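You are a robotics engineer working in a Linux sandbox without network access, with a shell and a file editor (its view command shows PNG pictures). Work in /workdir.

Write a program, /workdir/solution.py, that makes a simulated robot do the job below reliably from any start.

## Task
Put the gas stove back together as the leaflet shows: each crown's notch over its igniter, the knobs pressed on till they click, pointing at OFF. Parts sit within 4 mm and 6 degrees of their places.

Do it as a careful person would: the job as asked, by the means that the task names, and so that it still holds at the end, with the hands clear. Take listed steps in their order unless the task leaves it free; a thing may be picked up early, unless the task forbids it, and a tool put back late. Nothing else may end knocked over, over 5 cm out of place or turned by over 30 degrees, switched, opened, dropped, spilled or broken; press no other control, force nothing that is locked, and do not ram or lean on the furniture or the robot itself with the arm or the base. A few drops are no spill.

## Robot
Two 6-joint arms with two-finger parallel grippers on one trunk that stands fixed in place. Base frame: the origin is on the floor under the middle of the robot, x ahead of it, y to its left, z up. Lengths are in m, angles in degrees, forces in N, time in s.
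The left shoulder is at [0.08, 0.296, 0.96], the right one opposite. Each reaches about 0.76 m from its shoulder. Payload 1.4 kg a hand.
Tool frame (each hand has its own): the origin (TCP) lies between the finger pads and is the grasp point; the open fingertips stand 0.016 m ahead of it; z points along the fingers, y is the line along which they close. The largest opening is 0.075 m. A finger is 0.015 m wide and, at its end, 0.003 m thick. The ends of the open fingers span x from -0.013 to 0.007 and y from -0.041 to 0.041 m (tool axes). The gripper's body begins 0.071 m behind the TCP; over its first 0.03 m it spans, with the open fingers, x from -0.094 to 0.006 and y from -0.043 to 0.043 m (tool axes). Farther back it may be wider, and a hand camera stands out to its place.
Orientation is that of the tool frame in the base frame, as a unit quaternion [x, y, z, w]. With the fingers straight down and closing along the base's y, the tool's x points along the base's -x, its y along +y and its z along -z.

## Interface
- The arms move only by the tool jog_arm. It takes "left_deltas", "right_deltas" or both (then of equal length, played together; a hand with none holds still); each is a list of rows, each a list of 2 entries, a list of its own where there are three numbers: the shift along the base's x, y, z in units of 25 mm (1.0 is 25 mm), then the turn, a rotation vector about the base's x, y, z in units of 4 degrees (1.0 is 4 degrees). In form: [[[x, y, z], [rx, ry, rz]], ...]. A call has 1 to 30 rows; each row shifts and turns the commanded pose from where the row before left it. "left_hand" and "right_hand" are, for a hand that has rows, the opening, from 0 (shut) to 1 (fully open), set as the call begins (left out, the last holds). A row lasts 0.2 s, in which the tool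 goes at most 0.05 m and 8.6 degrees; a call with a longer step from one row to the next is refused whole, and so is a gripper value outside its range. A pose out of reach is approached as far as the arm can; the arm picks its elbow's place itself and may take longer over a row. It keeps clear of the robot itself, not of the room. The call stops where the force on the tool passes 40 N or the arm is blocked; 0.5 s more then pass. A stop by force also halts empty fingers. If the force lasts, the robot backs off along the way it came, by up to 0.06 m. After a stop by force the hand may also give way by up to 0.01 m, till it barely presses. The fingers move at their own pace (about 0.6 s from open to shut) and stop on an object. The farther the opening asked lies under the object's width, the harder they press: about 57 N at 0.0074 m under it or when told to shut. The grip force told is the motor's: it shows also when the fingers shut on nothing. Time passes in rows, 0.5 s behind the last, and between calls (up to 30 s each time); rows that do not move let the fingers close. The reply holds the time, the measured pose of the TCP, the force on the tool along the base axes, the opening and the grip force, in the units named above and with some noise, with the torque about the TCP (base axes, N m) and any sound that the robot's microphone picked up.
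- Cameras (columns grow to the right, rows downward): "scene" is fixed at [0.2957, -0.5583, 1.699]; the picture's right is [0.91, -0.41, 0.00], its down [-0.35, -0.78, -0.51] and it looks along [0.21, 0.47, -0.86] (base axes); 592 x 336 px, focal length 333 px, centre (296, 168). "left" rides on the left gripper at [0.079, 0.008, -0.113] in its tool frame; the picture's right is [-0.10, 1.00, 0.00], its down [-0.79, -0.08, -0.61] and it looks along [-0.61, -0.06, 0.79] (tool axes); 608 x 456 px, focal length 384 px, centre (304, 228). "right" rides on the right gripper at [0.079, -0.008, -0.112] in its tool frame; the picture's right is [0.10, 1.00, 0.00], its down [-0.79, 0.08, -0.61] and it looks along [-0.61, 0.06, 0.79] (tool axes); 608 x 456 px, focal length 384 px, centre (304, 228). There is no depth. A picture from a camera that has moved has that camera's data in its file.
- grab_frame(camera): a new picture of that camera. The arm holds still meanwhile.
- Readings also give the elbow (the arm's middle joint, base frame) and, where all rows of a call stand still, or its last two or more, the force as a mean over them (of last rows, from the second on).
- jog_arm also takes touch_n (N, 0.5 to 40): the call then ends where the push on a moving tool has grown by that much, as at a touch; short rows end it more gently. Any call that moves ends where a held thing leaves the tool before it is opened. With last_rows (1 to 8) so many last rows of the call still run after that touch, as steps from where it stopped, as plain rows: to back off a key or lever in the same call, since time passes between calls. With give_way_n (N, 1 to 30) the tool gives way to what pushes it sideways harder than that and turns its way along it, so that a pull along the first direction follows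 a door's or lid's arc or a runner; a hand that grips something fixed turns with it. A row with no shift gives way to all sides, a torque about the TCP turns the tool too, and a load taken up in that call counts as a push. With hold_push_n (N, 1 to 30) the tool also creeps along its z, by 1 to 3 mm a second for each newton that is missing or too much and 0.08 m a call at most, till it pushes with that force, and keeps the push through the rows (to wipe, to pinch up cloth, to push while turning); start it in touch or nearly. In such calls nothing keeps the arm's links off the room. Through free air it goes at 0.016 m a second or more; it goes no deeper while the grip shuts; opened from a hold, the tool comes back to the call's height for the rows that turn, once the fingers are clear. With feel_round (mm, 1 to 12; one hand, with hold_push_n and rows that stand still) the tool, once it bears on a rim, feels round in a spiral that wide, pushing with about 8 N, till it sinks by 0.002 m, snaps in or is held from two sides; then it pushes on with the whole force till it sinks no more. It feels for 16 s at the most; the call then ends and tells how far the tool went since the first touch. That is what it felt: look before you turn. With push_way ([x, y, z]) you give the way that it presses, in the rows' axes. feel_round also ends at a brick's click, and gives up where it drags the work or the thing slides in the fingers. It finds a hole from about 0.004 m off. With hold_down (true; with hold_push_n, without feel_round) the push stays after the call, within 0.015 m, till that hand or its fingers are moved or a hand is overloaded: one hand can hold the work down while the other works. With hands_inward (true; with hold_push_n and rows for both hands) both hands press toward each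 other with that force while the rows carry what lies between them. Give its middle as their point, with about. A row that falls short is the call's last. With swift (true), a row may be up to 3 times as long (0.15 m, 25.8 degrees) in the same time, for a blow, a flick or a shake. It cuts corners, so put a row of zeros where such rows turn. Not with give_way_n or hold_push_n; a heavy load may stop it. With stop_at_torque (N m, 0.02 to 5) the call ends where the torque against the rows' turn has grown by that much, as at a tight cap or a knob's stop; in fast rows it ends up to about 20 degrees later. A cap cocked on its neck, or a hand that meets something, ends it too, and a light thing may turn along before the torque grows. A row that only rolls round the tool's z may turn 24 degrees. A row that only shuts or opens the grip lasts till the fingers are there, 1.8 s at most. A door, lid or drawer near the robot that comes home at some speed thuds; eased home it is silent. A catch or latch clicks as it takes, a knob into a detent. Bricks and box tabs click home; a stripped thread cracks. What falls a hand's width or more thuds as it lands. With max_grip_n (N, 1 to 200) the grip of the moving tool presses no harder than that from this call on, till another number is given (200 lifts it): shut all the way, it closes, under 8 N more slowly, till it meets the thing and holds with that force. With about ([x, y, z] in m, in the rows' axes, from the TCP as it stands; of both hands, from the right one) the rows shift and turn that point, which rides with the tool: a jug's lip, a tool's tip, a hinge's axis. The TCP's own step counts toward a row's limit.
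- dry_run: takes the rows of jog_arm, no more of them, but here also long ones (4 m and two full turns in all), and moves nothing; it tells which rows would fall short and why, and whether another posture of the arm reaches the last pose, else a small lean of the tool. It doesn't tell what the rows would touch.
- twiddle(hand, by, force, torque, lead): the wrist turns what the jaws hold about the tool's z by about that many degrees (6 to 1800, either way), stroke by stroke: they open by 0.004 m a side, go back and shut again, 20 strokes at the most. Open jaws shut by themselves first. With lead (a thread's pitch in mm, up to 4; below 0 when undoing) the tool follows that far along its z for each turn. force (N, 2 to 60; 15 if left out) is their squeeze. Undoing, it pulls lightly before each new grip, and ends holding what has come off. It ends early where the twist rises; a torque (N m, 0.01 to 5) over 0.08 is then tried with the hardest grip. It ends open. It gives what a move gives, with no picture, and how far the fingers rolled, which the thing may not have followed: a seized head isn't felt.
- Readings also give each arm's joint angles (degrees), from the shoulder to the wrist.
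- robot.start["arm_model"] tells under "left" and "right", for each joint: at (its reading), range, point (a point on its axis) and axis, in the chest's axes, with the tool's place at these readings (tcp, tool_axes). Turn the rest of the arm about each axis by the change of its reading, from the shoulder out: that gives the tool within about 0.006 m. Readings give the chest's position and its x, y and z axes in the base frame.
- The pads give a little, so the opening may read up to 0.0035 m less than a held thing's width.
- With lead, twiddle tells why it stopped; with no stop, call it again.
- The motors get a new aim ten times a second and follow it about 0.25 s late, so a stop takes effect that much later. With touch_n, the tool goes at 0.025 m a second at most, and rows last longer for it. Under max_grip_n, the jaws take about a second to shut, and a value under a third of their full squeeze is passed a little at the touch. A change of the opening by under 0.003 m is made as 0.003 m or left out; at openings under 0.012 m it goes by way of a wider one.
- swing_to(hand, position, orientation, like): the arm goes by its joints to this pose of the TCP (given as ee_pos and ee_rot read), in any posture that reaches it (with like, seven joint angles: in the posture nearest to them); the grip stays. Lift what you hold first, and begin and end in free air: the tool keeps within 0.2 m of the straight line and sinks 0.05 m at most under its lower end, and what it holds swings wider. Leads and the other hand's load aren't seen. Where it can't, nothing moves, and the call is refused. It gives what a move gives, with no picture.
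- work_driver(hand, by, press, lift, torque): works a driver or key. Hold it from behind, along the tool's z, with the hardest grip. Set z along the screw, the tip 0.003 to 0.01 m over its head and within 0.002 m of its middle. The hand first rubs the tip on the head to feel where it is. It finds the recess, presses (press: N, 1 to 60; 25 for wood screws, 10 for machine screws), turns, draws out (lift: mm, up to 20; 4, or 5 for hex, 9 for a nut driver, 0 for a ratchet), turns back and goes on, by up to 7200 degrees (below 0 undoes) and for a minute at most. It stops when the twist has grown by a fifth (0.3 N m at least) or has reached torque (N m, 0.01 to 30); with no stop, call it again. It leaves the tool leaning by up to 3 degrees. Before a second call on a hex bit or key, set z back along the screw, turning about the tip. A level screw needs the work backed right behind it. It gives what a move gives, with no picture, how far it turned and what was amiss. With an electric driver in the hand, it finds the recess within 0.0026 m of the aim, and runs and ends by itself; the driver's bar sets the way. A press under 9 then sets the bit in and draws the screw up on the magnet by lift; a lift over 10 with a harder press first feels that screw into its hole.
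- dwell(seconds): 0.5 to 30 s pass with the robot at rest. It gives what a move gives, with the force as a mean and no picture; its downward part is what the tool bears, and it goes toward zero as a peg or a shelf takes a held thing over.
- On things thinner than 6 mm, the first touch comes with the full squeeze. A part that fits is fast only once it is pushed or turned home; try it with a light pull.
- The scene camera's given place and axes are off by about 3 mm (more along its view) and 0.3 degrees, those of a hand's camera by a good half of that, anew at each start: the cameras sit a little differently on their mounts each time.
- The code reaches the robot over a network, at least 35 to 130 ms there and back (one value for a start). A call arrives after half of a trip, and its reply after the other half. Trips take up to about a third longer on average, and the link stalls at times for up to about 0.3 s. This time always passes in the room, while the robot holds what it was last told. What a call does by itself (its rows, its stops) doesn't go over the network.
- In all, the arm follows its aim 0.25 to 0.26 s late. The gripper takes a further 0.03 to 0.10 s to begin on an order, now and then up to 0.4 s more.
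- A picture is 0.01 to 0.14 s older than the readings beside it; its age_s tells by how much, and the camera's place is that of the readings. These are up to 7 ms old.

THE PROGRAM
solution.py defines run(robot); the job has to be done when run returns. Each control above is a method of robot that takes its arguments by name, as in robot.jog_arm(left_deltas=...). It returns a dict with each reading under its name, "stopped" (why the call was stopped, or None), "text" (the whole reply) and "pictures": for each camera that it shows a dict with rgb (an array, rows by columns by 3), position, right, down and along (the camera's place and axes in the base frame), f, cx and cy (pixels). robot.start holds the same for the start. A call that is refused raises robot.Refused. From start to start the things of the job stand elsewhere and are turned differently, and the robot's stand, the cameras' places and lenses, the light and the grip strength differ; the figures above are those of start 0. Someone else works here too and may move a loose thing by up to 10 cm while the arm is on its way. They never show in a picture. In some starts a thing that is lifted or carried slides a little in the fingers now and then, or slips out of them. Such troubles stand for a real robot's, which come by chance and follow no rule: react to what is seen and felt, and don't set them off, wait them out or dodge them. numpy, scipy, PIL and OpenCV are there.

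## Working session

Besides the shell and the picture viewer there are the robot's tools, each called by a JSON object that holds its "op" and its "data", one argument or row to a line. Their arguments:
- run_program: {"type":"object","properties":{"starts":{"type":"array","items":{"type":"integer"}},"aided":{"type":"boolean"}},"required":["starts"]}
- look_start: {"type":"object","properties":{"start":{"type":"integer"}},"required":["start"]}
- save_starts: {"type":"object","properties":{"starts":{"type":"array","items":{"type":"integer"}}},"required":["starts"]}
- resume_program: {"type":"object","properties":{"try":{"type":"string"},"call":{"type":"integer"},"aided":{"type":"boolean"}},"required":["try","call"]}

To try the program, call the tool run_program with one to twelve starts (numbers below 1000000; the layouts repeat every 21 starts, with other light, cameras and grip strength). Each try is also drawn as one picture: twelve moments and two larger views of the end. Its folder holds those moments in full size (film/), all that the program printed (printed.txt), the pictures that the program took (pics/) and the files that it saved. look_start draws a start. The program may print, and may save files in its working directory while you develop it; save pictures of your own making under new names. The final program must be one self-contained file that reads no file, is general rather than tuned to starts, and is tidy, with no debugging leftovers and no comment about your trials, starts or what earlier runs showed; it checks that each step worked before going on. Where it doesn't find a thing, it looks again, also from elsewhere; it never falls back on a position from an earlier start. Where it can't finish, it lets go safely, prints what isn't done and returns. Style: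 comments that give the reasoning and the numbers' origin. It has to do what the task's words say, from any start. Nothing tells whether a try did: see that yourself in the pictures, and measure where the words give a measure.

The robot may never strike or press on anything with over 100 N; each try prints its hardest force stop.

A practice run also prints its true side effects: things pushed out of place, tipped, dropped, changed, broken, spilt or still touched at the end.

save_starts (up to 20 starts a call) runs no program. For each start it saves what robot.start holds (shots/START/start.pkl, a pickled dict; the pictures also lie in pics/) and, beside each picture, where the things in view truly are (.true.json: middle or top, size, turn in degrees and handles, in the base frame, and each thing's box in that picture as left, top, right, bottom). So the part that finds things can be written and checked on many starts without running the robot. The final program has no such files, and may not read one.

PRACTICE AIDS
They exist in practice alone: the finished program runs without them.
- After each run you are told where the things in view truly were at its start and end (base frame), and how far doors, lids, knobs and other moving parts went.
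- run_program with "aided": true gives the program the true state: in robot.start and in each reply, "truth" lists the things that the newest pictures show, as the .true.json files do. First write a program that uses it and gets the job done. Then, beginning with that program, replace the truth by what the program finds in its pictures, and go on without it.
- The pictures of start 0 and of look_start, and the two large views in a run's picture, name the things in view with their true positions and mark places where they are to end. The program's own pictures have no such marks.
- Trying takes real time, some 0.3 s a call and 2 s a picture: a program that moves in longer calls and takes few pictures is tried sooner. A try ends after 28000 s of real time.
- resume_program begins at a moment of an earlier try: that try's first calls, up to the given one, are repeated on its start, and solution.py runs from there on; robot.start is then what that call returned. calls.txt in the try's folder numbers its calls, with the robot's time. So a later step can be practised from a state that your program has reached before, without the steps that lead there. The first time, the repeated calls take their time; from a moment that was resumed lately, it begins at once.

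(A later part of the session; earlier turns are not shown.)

```bash
cd /workdir; cat src/c_vision.py
```

```text
# ---------------------------------------------------------------- pictures

# What the hand hides of its own camera's picture: corners of a finger (tool axes, y from its
# pad) and of the rack that drives it.
FINGER = np.array([(7, 2.6, 14.4), (7, 7.8, -16), (7, 26.5, -59), (7, 27, -68), (-40, 25, -70),
                   (-60, 0, -63), (-6.8, 0, 14.4), (7, 0, 14.4)]) * MM
RACK = np.array([(5, -35, -66), (5, 26, -66), (5, 26, -85), (5, -35, -85)]) * MM


def camera_pose(picture):
    axes = np.array([picture["right"], picture["down"], picture["along"]]).T
    return pose(Rotation.from_matrix(axes), picture["position"])


def sample(image, pixels):
    pixels = pixels.astype(np.float32)
    return cv2.remap(image, pixels[..., 0], pixels[..., 1], cv2.INTER_LINEAR, borderMode=cv2.BORDER_REPLICATE)


class View:
    """A hand camera's picture with a mask of what is not to be trusted in it."""

    def __init__(self, picture, arm):
        self.rgb = picture["rgb"].astype(np.float32)
        self.gray = self.rgb @ np.float32([0.2, 0.5, 0.3])
        self.focal, self.centre = picture["f"], np.array([picture["cx"], picture["cy"]]) - 0.5
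        self.arm, self.gap = arm, arm.gap
        self.reading = camera_pose(picture) @ inv(arm.given_mount)
        self.unmask()

    @property
    def camera(self):
        return self.arm.true(self.reading) @ self.arm.mount

    def unmask(self, fingers_too=False):
        """Leaves only the picture's border and the hand masked."""
        self.mask = np.pad(np.zeros(np.array(self.gray.shape) - 6, np.uint8), 3, constant_values=1)
        self.mask[-50:] = 1  # the gripper's body
        if not fingers_too:
            hand, near = inv(self.arm.mount), np.sign(self.arm.mount[Y, 3])
            for outline, side in ((FINGER, 1), (FINGER, -1), (RACK, near)):
                self.cover(apply(hand, (outline + [0, self.gap / 2, 0]) * [1, side, 1]), 4, convex=False)

    def project(self, points):
        return self.focal * points[..., :2] / np.maximum(points[..., 2:], MM) + self.centre

    def clear(self, pixels):
        at = np.clip(pixels.round(), 0, np.array(self.mask.shape[::-1]) - 1).astype(int)
        return self.mask[at[..., 1], at[..., 0]] == 0

    def cover(self, points, margin, convex=True):
        """Masks the polygon of these points (camera axes) and a margin in pixels."""
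        if points[:, Z].min() > 10 * MM:
            polygon = self.project(points).round().astype(np.int32)
            polygon = cv2.convexHull(polygon) if convex else polygon
            cv2.fillPoly(self.mask, [polygon], 1)
            cv2.polylines(self.mask, [polygon], True, 1, 2 * margin)

    def cover_solids(self, bodies, T, margin=5):
        """Masks solids whose pose in the camera's axes is T."""
        for s in bodies:
            self.cover(apply(T, corners(s)), margin)

    def trace(self, T, edges):
        """The pixels of the edge samples of a model at pose T, and their normals."""
        points = apply(T, edges[:, :3])
        pixels = self.project(points)
        along = unit(self.project(points + 0.1 * MM * edges[:, 3:6] @ T[:3, :3].T) - pixels)
        return pixels, np.c_[-along[:, 1], along[:, 0]]

    def seek(self, pixels, normals, contrast, reach):
        """How far along each normal the nearest strong edge lies, and its relative contrast."""
        steps = np.arange(-reach - 6, reach + 6.01, 0.5)
        spots = pixels[:, None] + normals[:, None] * steps[:, None]
        aside = (normals[:, ::-1] * [1, -1])[:, None]
        profile = sum(sample(self.rgb, spots + k * aside) for k in (-1.2, 0, 1.2)) / 3
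        slope = 2 * gaussian_filter1d(profile, 1.6, axis=1, order=1)

        def rate(slope):
            # Colour is more blurred than brightness, so it counts only where the contrast is unknown.
            return np.where(contrast[:, None] == 0, norm(slope, axis=2) / np.sqrt(3), slope @ [0.2, 0.5, 0.3] * contrast[:, None])

        # Shadows, glare and wood grain are soft: only what is sharper than 3 pixels tells of an edge.
        score, soft = rate(slope), rate(gaussian_filter1d(slope, 6, axis=1))
        relative = (score - np.maximum(soft, 0)) / (gaussian_filter1d(profile.mean(2), 3, axis=1) + 25)
        peak = (score[:, 1:-1] > score[:, :-2]) & (score[:, 1:-1] >= score[:, 2:])
        peak &= (np.abs(steps[1:-1]) <= reach) & self.clear(spots[:, 1:-1])
        merit = np.where(peak, relative[:, 1:-1] * np.exp(-0.5 * (steps[1:-1] / (0.8 * reach)) ** 2), 0)
        rows, best = np.arange(len(pixels)), merit.argmax(1) + 1
        a, b, c = (score[rows, best + k] for k in (-1, 0, 1))
        offset = steps[best] + np.clip(0.25 * (a - c) / np.minimum(a - 2 * b + c, -1e-6), -0.5, 0.5)
        return offset, np.where(merit.max(1) > 0, relative[rows, best], 0)

    def find_words(self, T):
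        """The printed words that are in plain view, as (point on the stove, pixel) pairs."""
        eye = inv(T)[:3, 3]
        for word in STOVE.words[~hidden(STOVE.words[:, :3], eye, STOVE.spindles, 8 * MM)]:
            distance = norm(eye - word[:3])
            if distance > 0.28 or eye[Z] < 0.33 * distance:
                continue
            xs, ys = np.meshgrid(np.linspace(-1, 1, 57) * word[3], np.linspace(-1, 1, 29) * word[4])
            window = np.stack([xs, ys, 0 * xs], -1) + word[:3]
            pixels = self.project(apply(T, window))
            if not self.clear(pixels).all():
                continue
            patch = sample(self.gray, pixels)
            paper = cv2.morphologyEx(cv2.GaussianBlur(patch, (0, 0), 1.5), cv2.MORPH_CLOSE, np.ones((21, 21)))
            ink = 1 - patch / (paper + 1)
            darkest = np.percentile(ink, 95)
            if darkest > 0.08:
                weight = np.clip(ink - 0.15 * darkest, 0, None)[..., None]
                yield word[:3], self.project(apply(T, (window * weight).sum((0, 1)) / weight.sum()))


class Fit:
    """A model laid on a picture's edges, starting from the pose T (camera axes).

    sigma says how far the pose may be off along and about the model's own axes. Results:
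    T, info (what the picture alone tells of the pose), seen (samples in view) and share
    (the part of them that lies within a pixel of an edge).
    """
    FAINT = 0.014  # relative contrast under which a slope is grain or shading

    def __init__(self, view, model, T, sigma, reaches=(8, 4, 2.5, 2), start=None, axes=np.eye(4)):
        self.T, self.share, self.seen, self.in_view = T if start is None else start, 0.0, 0, 0.0
        stiffness = adjoint(axes).T @ np.diag(sigma ** -2.0) @ adjoint(axes)
        for reach in reaches:
            edges = model.edges(inv(self.T)[:3, 3])
            pixels, normals = view.trace(self.T, edges)
            usable = view.clear(pixels)
            if usable.sum() < 8:
                return
            edges, pixels, normals = edges[usable], pixels[usable], normals[usable]
            offset, strength = view.seek(pixels, normals, edges[:, 6], reach)
            points, targets = edges[:, :3], pixels + normals * offset[:, None]
            trust = np.clip(strength / self.FAINT - 1, 0, 1)
            if model is STOVE and reach <= 4:
                # A word fixes a point both ways, as well as four edge samples do.
                for point, pixel in view.find_words(self.T):
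                    points, targets = np.vstack([points, point, point]), np.vstack([targets, pixel, pixel])
                    normals, trust = np.vstack([normals, np.eye(2)]), np.r_[trust, 4, 4]
            for step in range(5):
                seen = apply(self.T, points)
                miss = ((targets - view.project(seen)) * normals).sum(1)
                gain = np.c_[normals, -(normals * seen[:, :2]).sum(1) / seen[:, Z]] * view.focal / seen[:, Z:]
                gain = gain @ self.T[:3, :3]
                jacobian = np.c_[gain, np.cross(points, gain)]
                weight = trust / (1 + (miss / max(0.6, 0.5 * reach * 0.7 ** step)) ** 2) ** 2
                self.info = jacobian.T @ (jacobian * weight[:, None])
                pull = jacobian.T @ (weight * miss) + stiffness @ to_twist(inv(self.T) @ T)
                self.T = self.T @ from_twist(np.linalg.solve(self.info + stiffness, pull))
        self.points, self.targets, self.normals, self.weight = points, targets, normals, weight
        self.good = (np.abs(miss) < 1) & (trust > 0.3)
        self.share, self.seen, self.in_view = self.good.mean(), len(points), usable.mean()


class Slider:
    """Finds the small turn of the camera that best lays a model on the picture."""

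    def __init__(self, view, reach):
        self.view, self.reach = view, reach
        smooth = cv2.GaussianBlur(np.log(view.gray + 25), (0, 0), 2.5)
        slopes = np.array([cv2.Sobel(smooth, -1, 1, 0), cv2.Sobel(smooth, -1, 0, 1)]) / 8 * (view.mask == 0)
        self.slopes = np.pad(slopes / (norm(slopes, axis=0) + 0.015), ((0, 0), (2 * reach,) * 2, (2 * reach,) * 2))

    def best(self, model, T, rolls=(0,)):
        view, reach = self.view, self.reach
        edges, tried = model.edges(inv(T)[:3, 3]), []
        for roll in rolls:
            rolled = turn(Z, roll) @ T
            pixels, normals = view.trace(rolled, edges)
            near = (np.abs(pixels - view.centre) < view.centre + reach - 1).all(1)
            score = np.zeros((reach + 1, reach + 1), np.float32)
            for (u, v), n, contrast in zip((pixels[near] + reach).round().astype(int), np.float32(normals[near]), edges[near, 6]):
                patch = self.slopes[:, v:v + 2 * reach + 1:2, u:u + 2 * reach + 1:2]
                match = patch[0] * n[0] + patch[1] * n[1]
                score += (np.maximum(match, 0) if contrast > 0 else np.minimum(match, 0) if contrast else match) ** 2
            down, right = 2 * np.array(np.unravel_index(score.argmax(), score.shape)) - reach
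            # Away from the picture's middle a turn shifts things some 10 % farther.
            tried.append((score.max(), from_twist(np.r_[0, 0, 0, -down, right, 0] * 0.9 / view.focal) @ rolled))
        return max(tried, key=lambda entry: entry[0])


def find_mark(view, kind, T):
    """The turn about its z at which the mark of a part at T stands out most, and by how much."""
    turns = np.arange(0, 360, 2)
    points = np.einsum("tij,knj->tkni", (T @ turn(Z, turns))[:, :3, :3], kind.mark) + T[:3, 3]
    pixels = view.project(points).reshape(len(turns), -1, 2)
    colour = np.log(sample(view.rgb, pixels) + 25).reshape(points.shape)
    score = norm(colour[:, 1:] - colour[:, :1], axis=-1).mean(2).min(1) * view.clear(pixels).all(1)
    score = gaussian_filter1d(score, 1.5, mode="wrap")
    best = turns[score.argmax()]
    return best, score.max() - score[np.abs(wrap(turns - best)) > 30].max()


def fit_standing(view, kind, T, doubt=4):
    """Fits a part that stands upright near T (base frame, doubt in mm), whichever way it is turned."""
    sigma = spread((doubt, doubt, 2), (0.4, 0.4, 8))
    T = inv(view.camera) @ T
    scale = view.focal * MM / max(T[Z, 3], 0.05)  # pixels for a millimetre
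    fit, clarity = Fit(view, kind, T, sigma, (max(4, doubt * scale), 4, 2.5)), 0
    if fit.share > 0.3:
        degrees = 0
        if kind.mark is not None:
            degrees, clarity = find_mark(view, kind, fit.T)
        start = fit.T @ turn(Z, degrees)
        fit = Fit(view, kind, T @ turn(Z, yaw_of(inv(T) @ start)), sigma, (4, 2.5, 2), start)
    fit.clarity = clarity
    return fit


class Overhead:
    """The picture redrawn from above on level planes, to search for parts standing at one height."""
    CELL, CELLS = 1.5 * MM, 480

    def __init__(self, view, floor):
        self.view, self.floor, self.camera, self.fields = view, floor, view.camera, {}
        ahead = unit(self.camera[:2, Z] + self.camera[:2, Y])
        self.origin = self.camera[:2, 3] + 0.22 * ahead - self.CELL * self.CELLS / 2

    def field(self, height):
        """Each cell's edge as a complex number: twice its direction, of size up to 1; and where it is seen."""
        if height not in self.fields:
            xs, ys = np.meshgrid(*(self.origin[:, None] + self.CELL * np.arange(self.CELLS)))
            points = apply(inv(self.camera), np.stack([xs, ys, np.full_like(xs, self.floor + height)], -1))
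            pixels = self.view.project(points)
            # Farther off than 2.2 times the camera's height the view is too flat to tell anything.
            seen = self.view.clear(pixels) & (norm(points, axis=-1) < 2.2 * (self.camera[Z, 3] - self.floor))
            smooth = cv2.GaussianBlur(np.log(sample(self.view.rgb, pixels) + 25), (0, 0), 0.8)
            slope = (cv2.Sobel(smooth, -1, 1, 0) + 1j * cv2.Sobel(smooth, -1, 0, 1)) / 8
            edge = (slope ** 2).mean(2) / ((np.abs(slope) ** 2).mean(2) + 0.03 ** 2) * seen
            self.fields[height] = edge, seen.astype(np.float32)
        return self.fields[height]

    def match(self, edges):
        """How well level edge samples fit at each cell, from -1 to 1."""
        total = weight = 0
        for height in np.unique(edges[:, Z]):
            own, (edge, seen) = edges[edges[:, Z] == height], self.field(height)
            size = int(np.abs(own[:, :2]).max() / self.CELL) + 2
            kernel = np.zeros((2 * size + 1,) * 2, np.complex64)
            columns, rows = (own[:, :2] / self.CELL).round().astype(int).T + size
            np.add.at(kernel, (rows, columns), -(own[:, 3] + 1j * own[:, 4]) ** 2)
            correlate = lambda image, part: cv2.filter2D(np.float32(image), -1, np.float32(part), borderType=cv2.BORDER_CONSTANT)
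            total = total + correlate(edge.real, kernel.real) + correlate(edge.imag, kernel.imag)
            weight = weight + correlate(seen, np.abs(kernel))
        return total / np.maximum(weight, 0.75 * len(edges))

    def candidates(self, kind, count=4):
        """Poses (base frame) at which the outline of this kind of part shows best."""
        if kind.rims:
            yaws, shapes = [0], [np.vstack([ring(0, 0, r, z, int(4000 * r), 0) for r, z in kind.rims])]
        else:
            yaws = np.arange(0, kind.period, 5)
            sides = np.vstack([line((*a, kind.frame / 2), (*b, kind.frame / 2), 50, 0, 0)
                               for half in (kind.inner - MM, kind.outer + MM) for a, b in rectangle(-half, half, -half, half)])
            shapes = [np.c_[apply(turn(Z, yaw), sides[:, :3]), apply(turn(Z, yaw), sides[:, 3:6])] for yaw in yaws]
        scores = np.array([self.match(shape) for shape in shapes])
        best = scores.max(0)
        rows, columns = np.nonzero((best == cv2.dilate(best, np.ones((21, 21)))) & (best > 0.3))
        order = np.argsort(-best[rows, columns])[:count]
        return [level(*(self.origin + self.CELL * np.array([c, r])), self.floor, yaws[scores[:, r, c].argmax()])
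                for r, c in zip(rows[order], columns[order])]
```

```bash
cd /workdir; cat src/d_arm.py src/e_world.py
```

```text
# ---------------------------------------------------------------- arms

# Link lengths and the forearm's crank (degrees), read off robot.start["arm_model"].
HIP, UPPER_ARM, FOREARM, WRIST, CRANK = 0.02, 0.264, 0.2523, 0.074, 13.8
WRIST_TO_TCP = shift(0.0445, 0, 0.1663)
OPEN = 75 * MM
# Swivel, shoulder, elbow, pitch, side, roll: a few degrees inside what the robot will do.
LOWEST = np.array([-120, -88, 34, -83, -85, -117])
HIGHEST = np.array([120, 118, 172, 83, 85, 117])


def hand_pose(position, heading, lean):
    """Fingers down, closing square to the heading, then leaning toward the heading."""
    return shift(*position) @ turn(Z, heading) @ turn(Y, 180 - np.asarray(lean))


class Arm:
    # The gap between read and true pose: an offset for each joint (degrees), a share of its
    # travel, sag of shoulder and elbow, and a twist of the tool. These are their spreads.
    ERROR_SPREAD = np.r_[0.7, 0.7, 0.7, 3, 3, 3, [0.01] * 6, 1.5, 1.5, spread(2.5, 0.3)]

    def __init__(self, robot, name):
        self.robot, self.name = robot, name
        self.side = 1 if name == "left" else -1
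        start = robot.start
        self.base = np.array(start["chest position"]) + [*start["arm_model"][name]["point"][0][:2], 0]
        self.note(start)
        self.given_mount = self.mount = inv(self.reading) @ camera_pose(start["pictures"][name])
        self.errors = np.zeros(len(self.ERROR_SPREAD))
        self.mount_share = 0.6

    def note(self, reply):
        self.reply = reply
        self.reading = pose(Rotation.from_quat(reply[self.name + "_ee_rot"]), reply[self.name + "_ee_pos"])
        self.gap, self.force = reply[self.name + "_finger_gap"], np.array(reply[self.name + "_force"])

    def forward(self, q):
        q = np.moveaxis(q, -1, 0)
        return (shift(*self.base) @ turn(Z, q[0]) @ shift(HIP) @ turn(Y, q[1]) @ shift(z=UPPER_ARM)
                @ turn(Y, q[2] - CRANK) @ shift(z=FOREARM) @ turn(Y, q[3] + CRANK) @ shift(z=WRIST)
                @ turn(X, q[4]) @ turn(Z, q[5]) @ WRIST_TO_TCP)

    def joints(self, T):
        """Joint angles for a pose, elbow up; out of reach gives a straight elbow."""
        wrist = (T @ inv(WRIST_TO_TCP))[..., :3, 3] - self.base
        swivel = np.degrees(np.arctan2(wrist[..., Y], wrist[..., X]))
        R = turn(Z, -swivel) @ T
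        pitch = np.arctan2(R[..., 0, 2], -R[..., 2, 2])
        out = np.hypot(wrist[..., X], wrist[..., Y]) - HIP - WRIST * np.sin(pitch)
        up = wrist[..., Z] + WRIST * np.cos(pitch)
        bend = np.arccos(np.clip((out ** 2 + up ** 2 - UPPER_ARM ** 2 - FOREARM ** 2) / (2 * UPPER_ARM * FOREARM), -1, 1))
        shoulder = np.degrees(np.arctan2(out, up) - np.arctan2(FOREARM * np.sin(bend), UPPER_ARM + FOREARM * np.cos(bend)))
        elbow = np.degrees(bend) + CRANK
        return np.stack([swivel, shoulder, elbow, 180 - np.degrees(pitch) - shoulder - elbow,
                         np.degrees(np.arcsin(np.clip(-R[..., 1, 2], -1, 1))),
                         np.degrees(np.arctan2(R[..., 1, 0], R[..., 1, 1]))], -1)

    def true(self, reading, errors=None):
        """Where the hand truly is when it reads so."""
        e = self.errors if errors is None else errors
        q = self.joints(reading)
        fixed = q + e[:6] + e[6:12] * (q - [0, 45, 85, 20, 0, 0])
        lever = FOREARM * np.sin(np.radians(q[..., 1] + q[..., 2] - CRANK))
        fixed[..., 1] += e[12] * (lever + UPPER_ARM * np.sin(np.radians(q[..., 1])) - 0.4)
        fixed[..., 2] += e[13] * (lever - 0.2)
        return self.forward(fixed) @ inv(self.forward(q)) @ reading @ from_twist(e[14:])

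    def reading_for(self, T):
        """What must be read for the hand to be truly at T."""
        reading = T
        for _ in range(4):
            reading = reading @ inv(self.true(reading)) @ T
        return reading

    @property
    def pose(self):
        return self.true(self.reading)

    def slack(self, T):
        """Degrees to the nearest joint limit at the true pose T; below 0 it is out of reach."""
        q = self.joints(self.reading_for(T))
        return np.minimum(q - LOWEST, HIGHEST - q).min(-1)

    def azimuth(self, point):
        return np.degrees(np.arctan2(point[Y] - self.base[Y], point[X] - self.base[X]))

    def raised(self, T, height):
        """The pose T lifted to that height, and drawn in toward the shoulder as far as that takes."""
        inward = unit(self.base[:2] - T[:2, 3]) * np.arange(0, 0.2, 0.005)[:, None]
        tried = shift(*inward.T, max(0, height - T[Z, 3])) @ T
        return tried[np.minimum(self.slack(tried), min(2, self.slack(T))).argmax()]

    def leg(self, here, there, straight, pace=1.0):
        """Readings from one true pose to another, along a line or by the joints, easing in and out."""
        here, there = self.reading_for(here), self.reading_for(there)
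        step = to_twist(inv(here) @ there)
        first, last = self.joints(here), self.joints(there)

        def path(count):
            shares = (1 - np.cos(np.linspace(0, np.pi, count + 1))) / 2
            if straight:
                return np.array([here @ from_twist(share * step) for share in shares])
            return self.forward(first + shares[:, None] * (last - first))

        # A row may go 50 mm and 8.6 degrees; pace 1 stays a fifth under that.
        fine = path(20)
        rates = to_twist(inv(fine[:-1]) @ fine[1:])
        need = 20 * max(norm(rates[:, :3], axis=1).max() / 0.04, np.degrees(norm(rates[:, 3:], axis=1).max()) / 7)
        return path(int(np.ceil(need / pace)) + 1)

    def play(self, path, opening=None, rest=1, **options):
        """Shifts and turns the command as from each of these readings to the next."""
        path = np.array(path)
        rows = np.zeros((len(path) - 1 + rest, 2, 3))
        if len(path) > 1:
            turns = Rotation.from_matrix(path[1:, :3, :3] @ path[:-1, :3, :3].transpose(0, 2, 1))
            rows[:len(turns)] = np.stack([np.diff(path[:, :3, 3], axis=0) / 0.025, turns.as_rotvec(degrees=True) / 4], 1)
        if opening is not None:
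            options[self.name + "_hand"] = float(np.clip(opening / OPEN, 0, 1))
        for first in range(0, len(rows), 30):
            self.note(self.robot.jog_arm(**{self.name + "_deltas": rows[first:first + 30].tolist()}, **options))
            if self.reply["stopped"] or any("out of reach" in key for key in self.reply):
                return False
        return True

    def go(self, T, straight=True, pace=1.0, **options):
        return self.play(self.leg(self.pose, T, straight, pace), **options)

    def rise(self, height):
        return self.go(shift(z=height) @ self.pose, pace=0.3)

    def set_fingers(self, opening, **options):
        return self.play([self.reading], opening, rest=4, **options)

    def lower(self, T, give=9 * MM):
        """Comes down on the true pose T in shrinking steps, each of which also corrects sideways.

        Friction swallows up to 9 mm of a step that reverses, so no step goes up. The arm gives
        2 mm for a newton: once the command has run on by `give`, the hand bears on something,
        and the command is taken back. Returns how far above T the hand has stopped.
        """
        lead = 0
        for _ in range(30):
            here = self.pose
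            above = here[Z, 3] - T[Z, 3]
            if above < 0.4 * MM or lead > give:
                break
            step = np.clip(0.45 * above, 1.2 * MM if lead < 3 * MM else 2.5 * MM, 12 * MM)
            # Only 70 % of the miss, as more would swing to and fro; none while something holds the hand.
            miss = to_twist(inv(here) @ shift(z=above) @ T) * (0.7 if lead < 5 * MM else 0)
            if not self.play(self.leg(here, shift(z=-step) @ here @ from_twist(miss), True), rest=0):
                break
            lead = max(0, lead + step - (here[Z, 3] - self.pose[Z, 3]))
        above = self.pose[Z, 3] - T[Z, 3]
        if lead > 3 * MM:
            self.rise(lead)
        return above

    def look(self):
        return View(self.robot.grab_frame(camera=self.name)["pictures"][self.name], self)

    def check_mount(self, view):
        """Corrects the camera's place on the hand by where the open fingers show in its picture."""
        view.unmask(fingers_too=True)
        fit = Fit(view, Fingers(view.gap), inv(self.given_mount), spread(1.7, 0.2), (16, 10, 6, 3, 2))
        if fit.share > self.mount_share:
            self.mount, self.mount_share = inv(fit.T), fit.share
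        view.unmask()


# ---------------------------------------------------------------- the stove as a calibration target

class Sighting:
    """The stove's pose in a hand's camera, and how much it says about the hand's pose."""

    def __init__(self, view, fit):
        self.arm, self.reading, self.T = view.arm, view.reading, fit.T
        carry = adjoint(self.arm.mount @ fit.T)
        # Beyond the picture's own doubt, the arm's model leaves about 0.6 mm and 0.15 degrees.
        doubt = carry @ inv(fit.info + np.diag(spread(50, 10) ** -2)) @ carry.T + np.diag(spread(0.6, 0.15) ** 2)
        self.whiten = inv(np.linalg.cholesky(doubt))


def calibrate(arms, sightings, stove):
    """Fits the arms' errors and the level stove's pose to all sightings; returns that pose."""
    count = len(Arm.ERROR_SPREAD)
    groups = []
    for k, arm in enumerate(arms):
        own = [s for s in sightings if s.arm is arm]
        if own:
            groups.append((arm, slice(4 + k * count, 4 + (k + 1) * count), np.array([s.reading for s in own]),
                           inv(arm.mount @ np.array([s.T for s in own])), np.array([s.whiten for s in own])))

    def residuals(x):
        terms = [x[4:]]
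        for arm, part, readings, hands, whiten in groups:
            miss = to_twist(inv(arm.true(readings, x[part] * Arm.ERROR_SPREAD)) @ level(*x[:4]) @ hands)
            miss = (whiten @ miss[..., None])[..., 0]
            # A sighting that is far out counts the less for it.
            terms.append((miss / (1 + (miss ** 2).sum(1, keepdims=True) / 25) ** 0.25).ravel())
        return np.concatenate(terms)

    guess = np.concatenate([stove[:3, 3], [yaw_of(stove)]] + [arm.errors / Arm.ERROR_SPREAD for arm in arms])
    x = least_squares(residuals, guess, x_scale="jac", ftol=1e-4, max_nfev=15).x
    for arm, part, *_ in groups:
        arm.errors = x[part] * Arm.ERROR_SPREAD
    return level(*x[:4])


def search_stove(view, yaws):
    """Tries the stove at many places in front of the robot; returns the best fit or None."""
    slider, back = Slider(view, 60), inv(view.camera)
    tried = [slider.best(STOVE, back @ level(x, y, z, yaw), (-3, 3))
             for x in (0.5, 0.57, 0.64, 0.71) for y in (-0.2, -0.07, 0.06, 0.19) for z in (0.77, 0.82) for yaw in yaws]
    tried.sort(key=lambda entry: -entry[0])
    fits = [Fit(view, STOVE, T, spread(40, 8), (16, 12, 8, 5, 3, 2)) for _, T in tried[:12]]
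    best = max(fits, key=lambda fit: fit.share ** 2 * fit.seen)
    return best if best.share > 0.6 and best.seen > 150 else None
```

```bash
cd /workdir; cat src/f_plan.py src/g_job.py
```

```text
# ---------------------------------------------------------------- planning

LEANS = np.array([0, 10, 20, 25, 30, 35, 40, 45, 50])  # far places are reached only with leaning fingers
HOVER = 25 * MM  # over a grip; the fingertips then pass 10 mm over any part
REGRIP = 6  # what setting a part down on the way counts for, against the terms of effort()


class Part:
    """A part and its pose; merit says how well it was seen, clarity how well its mark was."""

    def __init__(self, kind, T, merit=1.0, clarity=np.inf):
        self.kind, self.T, self.merit, self.clarity = kind, T, merit, clarity

    def apart(self, other):
        return norm(self.T[:2, 3] - other.T[:2, 3])


def hand_points(arm, gap):
    """Points all over the underside of a hand (tool axes): fingers, body, camera and its bar."""
    def along(outline):
        return np.vstack([np.linspace(a, b, 2 + int(norm(b - a) / (8 * MM)))[1:] for a, b in zip(outline, np.roll(outline, 1, 0))])

    finger = along(FINGER + [0, gap / 2, 0])
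    body = along(np.array([(7, 45, -70), (7, -45, -70), (-94, -45, -70), (-94, 45, -70)]) * MM)[::2]
    camera = apply(arm.mount, [np.array([x, y, z]) * MM for x in (-18, -6, 6, 18) for y, z in ((-18, 3), (-18, -11), (-18, -25), (0, 3))])
    return np.vstack([finger, finger * [1, -1, 1], body, camera, np.linspace((0, 0, -0.11), arm.mount[:3, 3], 6)])


def part_points(kind):
    """Points on the underside of a part."""
    if kind is SUPPORT:
        return np.vstack([line((*a, 0), (*b, 0), 12, 0, -0.08) for a, b in rectangle(*[-kind.outer, kind.outer] * 2)])[:, :3]
    return np.vstack([ring(*s[:4], 16, 0)[:, :3] for s in kind.bodies if len(s) == 5])


class Room:
    """How high things stand, cell by cell: the trunk, the stove, the leaflet behind it, the parts."""
    CELL, ORIGIN, SHAPE = 2 * MM, np.array([0, -0.9]), (900, 550)
    MARGINS = np.array([2, 4, 8, 14]) * MM
    TRUNK, LEAFLET = solids((-200, 130, -340, 340, 0, 1000)), solids((-230, 230, 130, 350, 0, 300))

    def __init__(self, stove, parts):
        # Fingertips go near the table on purpose, so it counts as 10 mm lower than it is.
        height = np.full(self.SHAPE, stove[Z, 3] - STOVE.height - 10 * MM, np.float32)
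        things = [(self.TRUNK, np.eye(4)), (STOVE.body + STOVE.cups + STOVE.igniters + STOVE.spindles + self.LEAFLET, stove)]
        hulls = [apply(T, corners(s)) for bodies, T in things + [(p.kind.bodies, p.T) for p in parts] for s in bodies]
        for hull in sorted(hulls, key=lambda hull: hull[:, Z].max()):
            cv2.fillConvexPoly(height, cv2.convexHull(self.cells(hull)), float(hull[:, Z].max()))
        widths = 2 * (self.MARGINS / self.CELL).round().astype(int) + 1
        self.layers = [cv2.dilate(height, cv2.getStructuringElement(cv2.MORPH_ELLIPSE, (w, w))) for w in widths]

    def cells(self, points):
        return np.clip(((points[..., :2] - self.ORIGIN) / self.CELL).round(), 0, np.array(self.SHAPE[::-1]) - 1).astype(np.int32)

    def clearance(self, poses, points):
        """How far the points, riding with each pose, stay from everything; 14 mm at the most."""
        placed = points @ np.swapaxes(poses[..., :3, :3], -1, -2) + poses[..., None, :3, 3]
        cells = self.cells(placed)
        return np.max([np.minimum(margin, (placed[..., Z] - layer[cells[..., 1], cells[..., 0]]).min(-1))
                       for margin, layer in zip(self.MARGINS, self.layers)], 0)


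def route(arm, room, there, points, pace):
    """The lowest way up, across and down to a pose that keeps the points clear of the room."""
    here, tried = arm.pose, []
    wanted = min(room.clearance(np.array([here, there]), points).min(), 12 * MM)
    # It ends going down by 12 mm or more, which takes up the joints' friction for the steps after it.
    for height in min(here[Z, 3], there[Z, 3]) + np.arange(12, 250, 15) * MM:
        up, over = arm.raised(here, height), arm.raised(there, height)
        legs = [(here, up, True), (up, over, False), (over, there, True)]
        rising, across, falling = (room.clearance(arm.true(arm.leg(*leg, 0.15)), points).min() for leg in legs)
        tried.append((min(rising - wanted, falling - wanted, across - 12 * MM), legs))
        if tried[-1][0] > -0.1 * MM:
            break
    legs = max(tried, key=lambda entry: round(entry[0], 4))[1]
    return np.vstack([arm.leg(*leg, pace)[min(k, 1):] for k, leg in enumerate(legs)])


def vantage(arm, point, distance, aside=0, least_lean=-5):
    """The steepest pose in reach that shows the point in the clear, 24 degrees off the fingers' line."""
    looking = hand_pose(point, arm.azimuth(point) + aside, np.arange(least_lean, 60, 5))
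    tried = looking @ shift(distance * 0.407 - 0.079, 0, 0.1125 - distance * 0.914)
    reached = arm.slack(tried) > 2
    return tried[reached.argmax()] if reached.any() else None


def opening_for(kind):
    return min(OPEN, kind.width + 18 * MM)


def grips_of(kind):
    """The hand's poses on a part, for every 10 degrees of heading and every lean.

    A leaning fingertip's lowest corner lies 6.5 mm beside the TCP and 16 mm ahead of it.
    """
    way, lean = np.meshgrid(np.arange(0, 360, 10), LEANS, indexing="ij")
    return (turn(Z, way) @ shift(-kind.tip[0], 0, kind.tip[1]) @ turn(Y, 180 - lean)
            @ shift(-6.5 * MM * np.minimum(1, lean / 25), 0, -16 * MM))


def effort(arm, room, hands, points):
    """How awkward these poses are: near joint limits or other things, leaning, or rolled far."""
    slack = np.minimum(arm.slack(hands), arm.slack(shift(z=HOVER + 10 * MM) @ hands))
    clear = room.clearance(hands, points)
    cost = 12 / np.maximum(slack, 1) + 15 * MM / np.maximum(clear, MM) + LEANS / 25 + (arm.joints(hands)[..., 5] / 90) ** 2
    return np.where((slack > 1) & (clear > 3 * MM), cost, np.inf)


def plan(arms, room, part, goal, spots):
    """The best next move of a part toward its goal: cost, arm, grip, where to, and whether that is the goal.

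    Where no one grip serves both ends, the part is set down at one of the spots, turned as
    suits the next grip, which may be the other arm's.
    """
    kind = part.kind
    grips, ways = grips_of(kind), np.array(kind.ways) // 10
    spots = [spot for spot in spots if room.clearance(spot, np.vstack(
        [ring(0, 0, share * kind.radius, 0, 40, 0)[:, :3] for share in (0.3, 0.7, 1)])) > 7 * MM]
    here, there = [], []
    for arm in arms:
        points = hand_points(arm, opening_for(kind))
        # Round a seat there is room for the fingertips, though less than elsewhere is asked for.
        upper = points[points[:, Z] < -15 * MM]
        on_stove = part.T[Z, 3] > goal[Z, 3] - STOVE.height / 2
        here.append(effort(arm, room, part.T @ grips[ways], upper if on_stove else points))
        there.append([effort(arm, room, goal @ grips, upper)] + [effort(arm, room, spot @ grips, points) for spot in spots])
    # Axes: place, the part's turn there, arm, way, lean.
    there = np.array(there)[:, :, (np.arange(36)[:, None] + ways) % 36].transpose(1, 2, 0, 3, 4)
    left_over = np.full(there.shape[:2] + (1, 1, 1), np.inf)
    left_over[0, ::kind.period // 10] = 0
    for _ in range(2):
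        onward = (there + left_over).min((0, 1))
        left_over[1:] = REGRIP + (there[1:] + onward).min((2, 3, 4), keepdims=True)
    total = np.array(here) + there + left_over
    place, turns, arm, way, lean = np.unravel_index(total.argmin(), total.shape)
    return total.min(), arms[arm], grips[ways[way], lean], ([goal] + spots)[place] @ turn(Z, 10 * turns), place == 0


# ---------------------------------------------------------------- the job

class GiveUp(Exception):
    """A step that cannot be done; the text says which."""


def upright(T, height):
    return level(*T[:2, 3], height, yaw_of(T))


class Job:
    # Views of the stove for calibration: a point on it (x toward the arm's own side, y), the
    # hand's heading beside the arm's, the least lean and the distance. They use every joint.
    CALIBRATION = [((0.05, -0.03), 0, 20, 0.33), ((0.1, -0.04), 45, 10, 0.27), ((0.1, -0.04), -45, 10, 0.27),
                   ((0, -0.02), 0, 42, 0.24), ((0.135, -0.05), 0, 15, 0.2), ((0.17, -0.07), 90, 0, 0.25)]
    # Points on the table whose pictures cover all that one arm can reach round the stove.
    SURVEY = [(0.07, -0.2), (0.27, -0.2), (0.46, -0.13), (0.34, -0.03), (0.37, 0.1)]

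    def __init__(self, robot):
        self.arms = [Arm(robot, "right"), Arm(robot, "left")]
        self.stove, self.loose, self.seated, self.spots = None, [], {}, []
        self.parked = []

    @property
    def table(self):
        return self.stove[Z, 3] - STOVE.height

    def room(self, without=None):
        return Room(self.stove, [part for part in self.loose + list(self.seated.values()) if part is not without])

    def seat(self, kind, column):
        return self.stove @ shift(STOVE.columns[column], *kind.seat)

    # ------------------------------------------------------------ moving

    def park(self, arm):
        if arm not in self.parked:
            aside = hand_pose((0.26, 0.45 * arm.side, 0.98), 30 * arm.side, 0)
            if self.stove is None:
                arm.go(aside, straight=False)
            else:
                arm.play(route(arm, self.room(), aside, hand_points(arm, arm.gap), 1))
            self.parked.append(arm)

    def travel(self, arm, T, opening=None, load=None, held=None):
        """Takes a hand, and the part it holds, to T; the other arm gets out of the way first."""
        self.park(self.arms[arm is self.arms[0]])
        self.parked = [other for other in self.parked if other is not arm]
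        points = hand_points(arm, max(arm.gap, opening or 0))
        if load is not None:
            points = np.vstack([points, apply(held, part_points(load.kind))])
        return arm.play(route(arm, self.room(load), T, points, 1 if load is None else 0.6), opening)

    def look_at(self, point, distance, aside=0, least_lean=-5, arms=None):
        """A picture of the point by the arm that sees it best, or None if neither can get there."""
        poses = [(arm, vantage(arm, point, distance, -arm.side * aside, least_lean)) for arm in arms or self.arms]
        poses = [(arm, T) for arm, T in poses if T is not None]
        if poses:
            arm, T = min(poses, key=lambda pair: norm(point - pair[0].base) + 0.1 * (pair[0] in self.parked))
            self.travel(arm, T, OPEN)
            return arm.look()

    # ------------------------------------------------------------ seeing

    def find_stove(self):
        """Finds the stove from above, then calibrates both arms on it."""
        for tries, (y, heading, lean) in enumerate([(-0.16, 12, 25), (0.16, -12, 25), (-0.2, 35, 20), (0.2, -35, 20)]):
            arm, other = self.arms[tries % 2], self.arms[1 - tries % 2]
            self.park(other)
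            self.parked = [other]
            arm.go(hand_pose((0.4, y, 0.99), heading, lean), straight=False)
            view = arm.look()
            arm.check_mount(view)
            # It faces the robot, give or take 15 degrees.
            fit = search_stove(view, (-104, -97, -90, -83, -76))
            if fit:
                break
        else:
            raise GiveUp("the stove was not found")
        sightings = [Sighting(view, fit)]
        self.stove = calibrate(self.arms, sightings, view.camera @ fit.T)
        for arm in (arm, other):
            for (x, y), aside, lean, distance in self.CALIBRATION:
                view = self.look_at(apply(self.stove, (-arm.side * x, y, 0)), distance, aside, lean, [arm])
                if view:
                    arm.check_mount(view)
                    fit = self.fit_stove_widely(view)
                    if fit.share > 0.6:
                        sightings.append(Sighting(view, fit))
                        self.stove = calibrate(self.arms, sightings, self.stove)
            if sum(s.arm is arm for s in sightings) < 2:
                raise GiveUp(f"the {arm.name} hand's camera does not show the stove")
            self.survey([arm])

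    def fit_stove_widely(self, view):
        """The stove's fit where the hand may be up to 9 degrees off what it reads."""
        T = inv(view.camera) @ self.stove
        fits = [Fit(view, STOVE, T, spread(4, 1), (10, 5, 3, 2)),
                Fit(view, STOVE, Slider(view, 60).best(STOVE, T, (-6, -3, 0, 3, 6))[1], spread(20, 5), (10, 5, 3, 2))]
        return max(fits, key=lambda fit: fit.share)

    def stove_in(self, view, load=None):
        """The stove's pose by this picture, which takes out what the calibration leaves here; or None."""
        back, hand = inv(view.camera), view.arm.true(view.reading)
        for part in list(self.seated.values()) + [load] * (load is not None):
            view.cover_solids(part.kind.bodies, back @ part.T)
        fits = [Fit(view, STOVE, back @ self.stove, spread(2, 0.5), reaches, axes=inv(hand) @ self.stove)
                for reaches in ((8, 4, 2.5, 2), (18, 12, 8, 4, 2.5, 2))]
        view.unmask()
        fit = max(fits, key=lambda fit: fit.share)
        return view.camera @ fit.T if fit.share > 0.45 and fit.seen > 30 else None

    def survey(self, arms, aside=0, wider=1.0):
        for arm in arms:
            for x, y in self.SURVEY:
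                point = apply(self.stove, (-arm.side * x * wider, y * wider, -STOVE.height))
                view = self.look_at(point, 0.35, aside, arms=[arm])
                if view:
                    self.notice(view)

    def notice(self, view):
        """Searches a picture for parts on the table and brings the list of loose parts up to date."""
        back, found = inv(view.camera), []
        view.cover_solids(STOVE.body + Room.LEAFLET, back @ self.stove)
        overhead = Overhead(view, self.table)
        for kind in KINDS:
            for T in overhead.candidates(kind) + [part.T for part in self.loose if part.kind is kind]:
                fit = fit_standing(view, kind, T)
                # A part fits with 0.8 or more; wood grain, shadows and other sizes stay under 0.65.
                if fit.share > 0.69 and fit.in_view > 0.7:
                    merit = fit.share * fit.in_view - 0.5 * norm(fit.T[:3, 3])
                    found.append(Part(kind, upright(view.camera @ fit.T, self.table), merit, fit.clarity))
        for old in self.loose:
            T = back @ old.T
            plain = T[Z, 3] > 0.1 and norm(T[:3, 3]) < 0.4 and view.clear(view.project(apply(T, part_points(old.kind)))).all()
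            if plain and not any(old.apart(new) < 15 * MM for new in found):
                old.merit = 0  # moved, or just in glare: it stays an obstacle until it shows up elsewhere
        view.unmask()
        kept = []
        for part in sorted(found + self.loose, key=lambda part: -part.merit - 0.1 * (part in found)):
            same = [other for other in kept if other.apart(part) < 0.6 * (other.kind.radius + part.kind.radius)]
            if not same:
                kept.append(part)
            elif same[0].kind is part.kind and same[0].clarity < min(part.clarity, 0.4):
                same[0].T, same[0].clarity = level(*same[0].T[:3, 3], yaw_of(part.T)), part.clarity
        self.loose = [part for k, part in enumerate(kept)
                      if part.merit or sum(other.kind is part.kind for other in kept[:k]) < self.wanting(part.kind)]
        return [part for part in self.loose if part in found]

    def wanting(self, kind):
        return (3 if kind in (SUPPORT, KNOB) else 1) - sum(part.kind is kind for part in self.seated.values())

    def inspect(self, part):
        """Looks at a part from nearby, from other sides if need be; returns it as it stands now, or None."""
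        best = None
        for aside, distance in ((0, 0.22), (50, 0.22), (-50, 0.22), (0, 0.33)):
            view = self.look_at(part.T[:3, 3], distance, aside)
            seen = [new for new in self.notice(view) if new.kind is part.kind] if view else []
            if seen:
                part = best = min(seen, key=part.apart)
                if part.kind.mark is None or part.clarity > 0.4:
                    break
        return best

    def plan(self, part, goal):
        """Parts may be set down in front of the stove, or wherever one has stood."""
        row = [self.stove @ shift(x, -0.19) for x in np.arange(-0.35, 0.36, 0.05)]
        spots = [level(*T[:2, 3], self.table, yaw_of(self.stove)) for T in row + self.spots + [part.T]]
        return plan(self.arms, self.room(part), part, goal, spots)

    def choose(self, kind, goal):
        """The loose part of this kind that is easiest to bring to the goal, freshly seen."""
        for aside, wider in ((0, 1), (40, 1.15), (-40, 0.9), (None, None)):
            known = [part for part in self.loose if part.kind is kind and part.merit]
            for part in sorted(known, key=lambda part: self.plan(part, goal)[0]) if len(known) > 1 else known:
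                part = self.inspect(part)
                if part:
                    return part
            if aside is None:
                raise GiveUp(f"no {kind.name} was found")
            self.survey(sorted(self.arms, key=lambda arm: arm in self.parked), aside, wider)

    def refit(self, view, part, sigma, axes=np.eye(4)):
        """Updates a part's pose from a close picture, if it is about where it was thought to be."""
        T = inv(view.camera) @ part.T
        fits = [Fit(view, part.kind, T, sigma, (6, 4, 2.5, 2), start, axes) for start in (T, Slider(view, 30).best(part.kind, T)[1])]
        fit = max(fits, key=lambda fit: fit.share)
        if fit.share > 0.42:
            part.T = view.camera @ fit.T
        return fit.share > 0.42

    # ------------------------------------------------------------ handling

    def pick(self, arm, part, grip):
        """Grips a part and lifts it clear; returns its pose in the hand, or None."""
        kind = part.kind
        self.travel(arm, shift(z=HOVER) @ part.T @ grip, opening_for(kind))
        if not self.refit(arm.look(), part, spread((3.5, 3.5, 3), (0.5, 0.5, 3))):
            return None
        if arm.lower(part.T @ grip) < 2.5 * MM and self.refit(arm.look(), part, spread(1, (0.5, 0.5, 1.5))):
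            held = inv(arm.pose) @ part.T
            arm.set_fingers(0)
            # The pads give by up to 3.5 mm.
            if -5 * MM < arm.gap - kind.width < 2.5 * MM:
                arm.rise(HOVER + 10 * MM)
                self.spots.append(part.T)
                held[Y, 3] = 0
                return held
        self.let_go(arm, kind)
        return None

    def let_go(self, arm, kind):
        arm.set_fingers(opening_for(kind))
        arm.rise(HOVER + 12 * MM)

    def sight_load(self, arm, part, held):
        """Takes a picture and finds the part in the hand; returns both, or None for the part."""
        view = arm.look()
        part.T = arm.pose @ held
        if arm.gap > part.kind.width - 5 * MM and self.refit(view, part, spread((1.5, 0.7, 1.5), (1.5, 3, 1.5)), held):
            return view, inv(arm.pose) @ part.T
        return view, None

    def set_down(self, arm, part, held, spot):
        """Sets the part on the table, to be taken anew."""
        self.travel(arm, shift(z=HOVER) @ spot @ inv(held), load=part, held=held)
        _, held = self.sight_load(arm, part, held)
        if held is not None:
            # The table's height is known to 2 mm, so go on till it bears the part.
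            arm.lower(shift(z=-4 * MM) @ spot @ inv(held), give=6 * MM)
            part.T = upright(arm.pose @ held, self.table)
        self.let_go(arm, part.kind)

    def insert(self, arm, part, held, goal):
        """Brings the part over its seat, aims by the picture and lowers it in."""
        kind, on_stove = part.kind, inv(self.stove) @ goal
        self.travel(arm, shift(z=kind.entry + 15 * MM) @ goal @ inv(held), load=part, held=held)
        for stop in (kind.entry + 3 * MM, -2 * MM):
            view, held = self.sight_load(arm, part, held)
            stove = self.stove_in(view, part)
            if held is None or stove is None:
                raise GiveUp("lost")
            goal = stove @ on_stove
            if kind.period == 10:
                goal = goal @ turn(Z, yaw_of(inv(goal) @ part.T))
            short = arm.lower(shift(z=stop) @ goal @ inv(held)) + stop
            LOG.notes.append(("lowered", kind.name, stop, short, inv(goal) @ arm.pose @ held, inv(self.stove) @ stove))
        self.sight_load(arm, part, held)
        if kind is KNOB:
            arm.play([arm.reading], rest=20, hold_push_n=28, push_way=[0, 0, -1])
            print(arm.reply["text"])
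            self.sight_load(arm, part, held)
        self.let_go(arm, kind)

    def mount(self, kind, column):
        goal = self.seat(kind, column)
        for _ in range(4):
            part = self.choose(kind, goal)
            cost, arm, grip, target, final = self.plan(part, goal)
            if not np.isfinite(cost):
                raise GiveUp(f"the {kind.name} is out of reach")
            held = self.pick(arm, part, grip)
            if held is not None:
                _, held = self.sight_load(arm, part, held)
            if held is None:
                continue
            if not final:
                self.set_down(arm, part, held, target)
                continue
            self.insert(arm, part, held, target)
            self.loose.remove(part)
            self.seated[kind, column] = part
            part.T = goal
            self.look_at(goal[:3, 3], 0.2, arms=[arm])
            return
        raise GiveUp(f"the {kind.name} could not be put in place")


def run(robot):
    job = Job(robot)
    try:
        job.find_stove()
        # The leaflet's order. The middle comes last, as either arm can serve it.
        for kinds in (CROWNS, CAPS, [SUPPORT] * 3, [KNOB] * 3):
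            for column in (0, 2, 1):
                job.mount(kinds[column], column)
    except GiveUp as reason:
        print("Not done:", reason)
    for arm in job.arms:
        job.park(arm)
```

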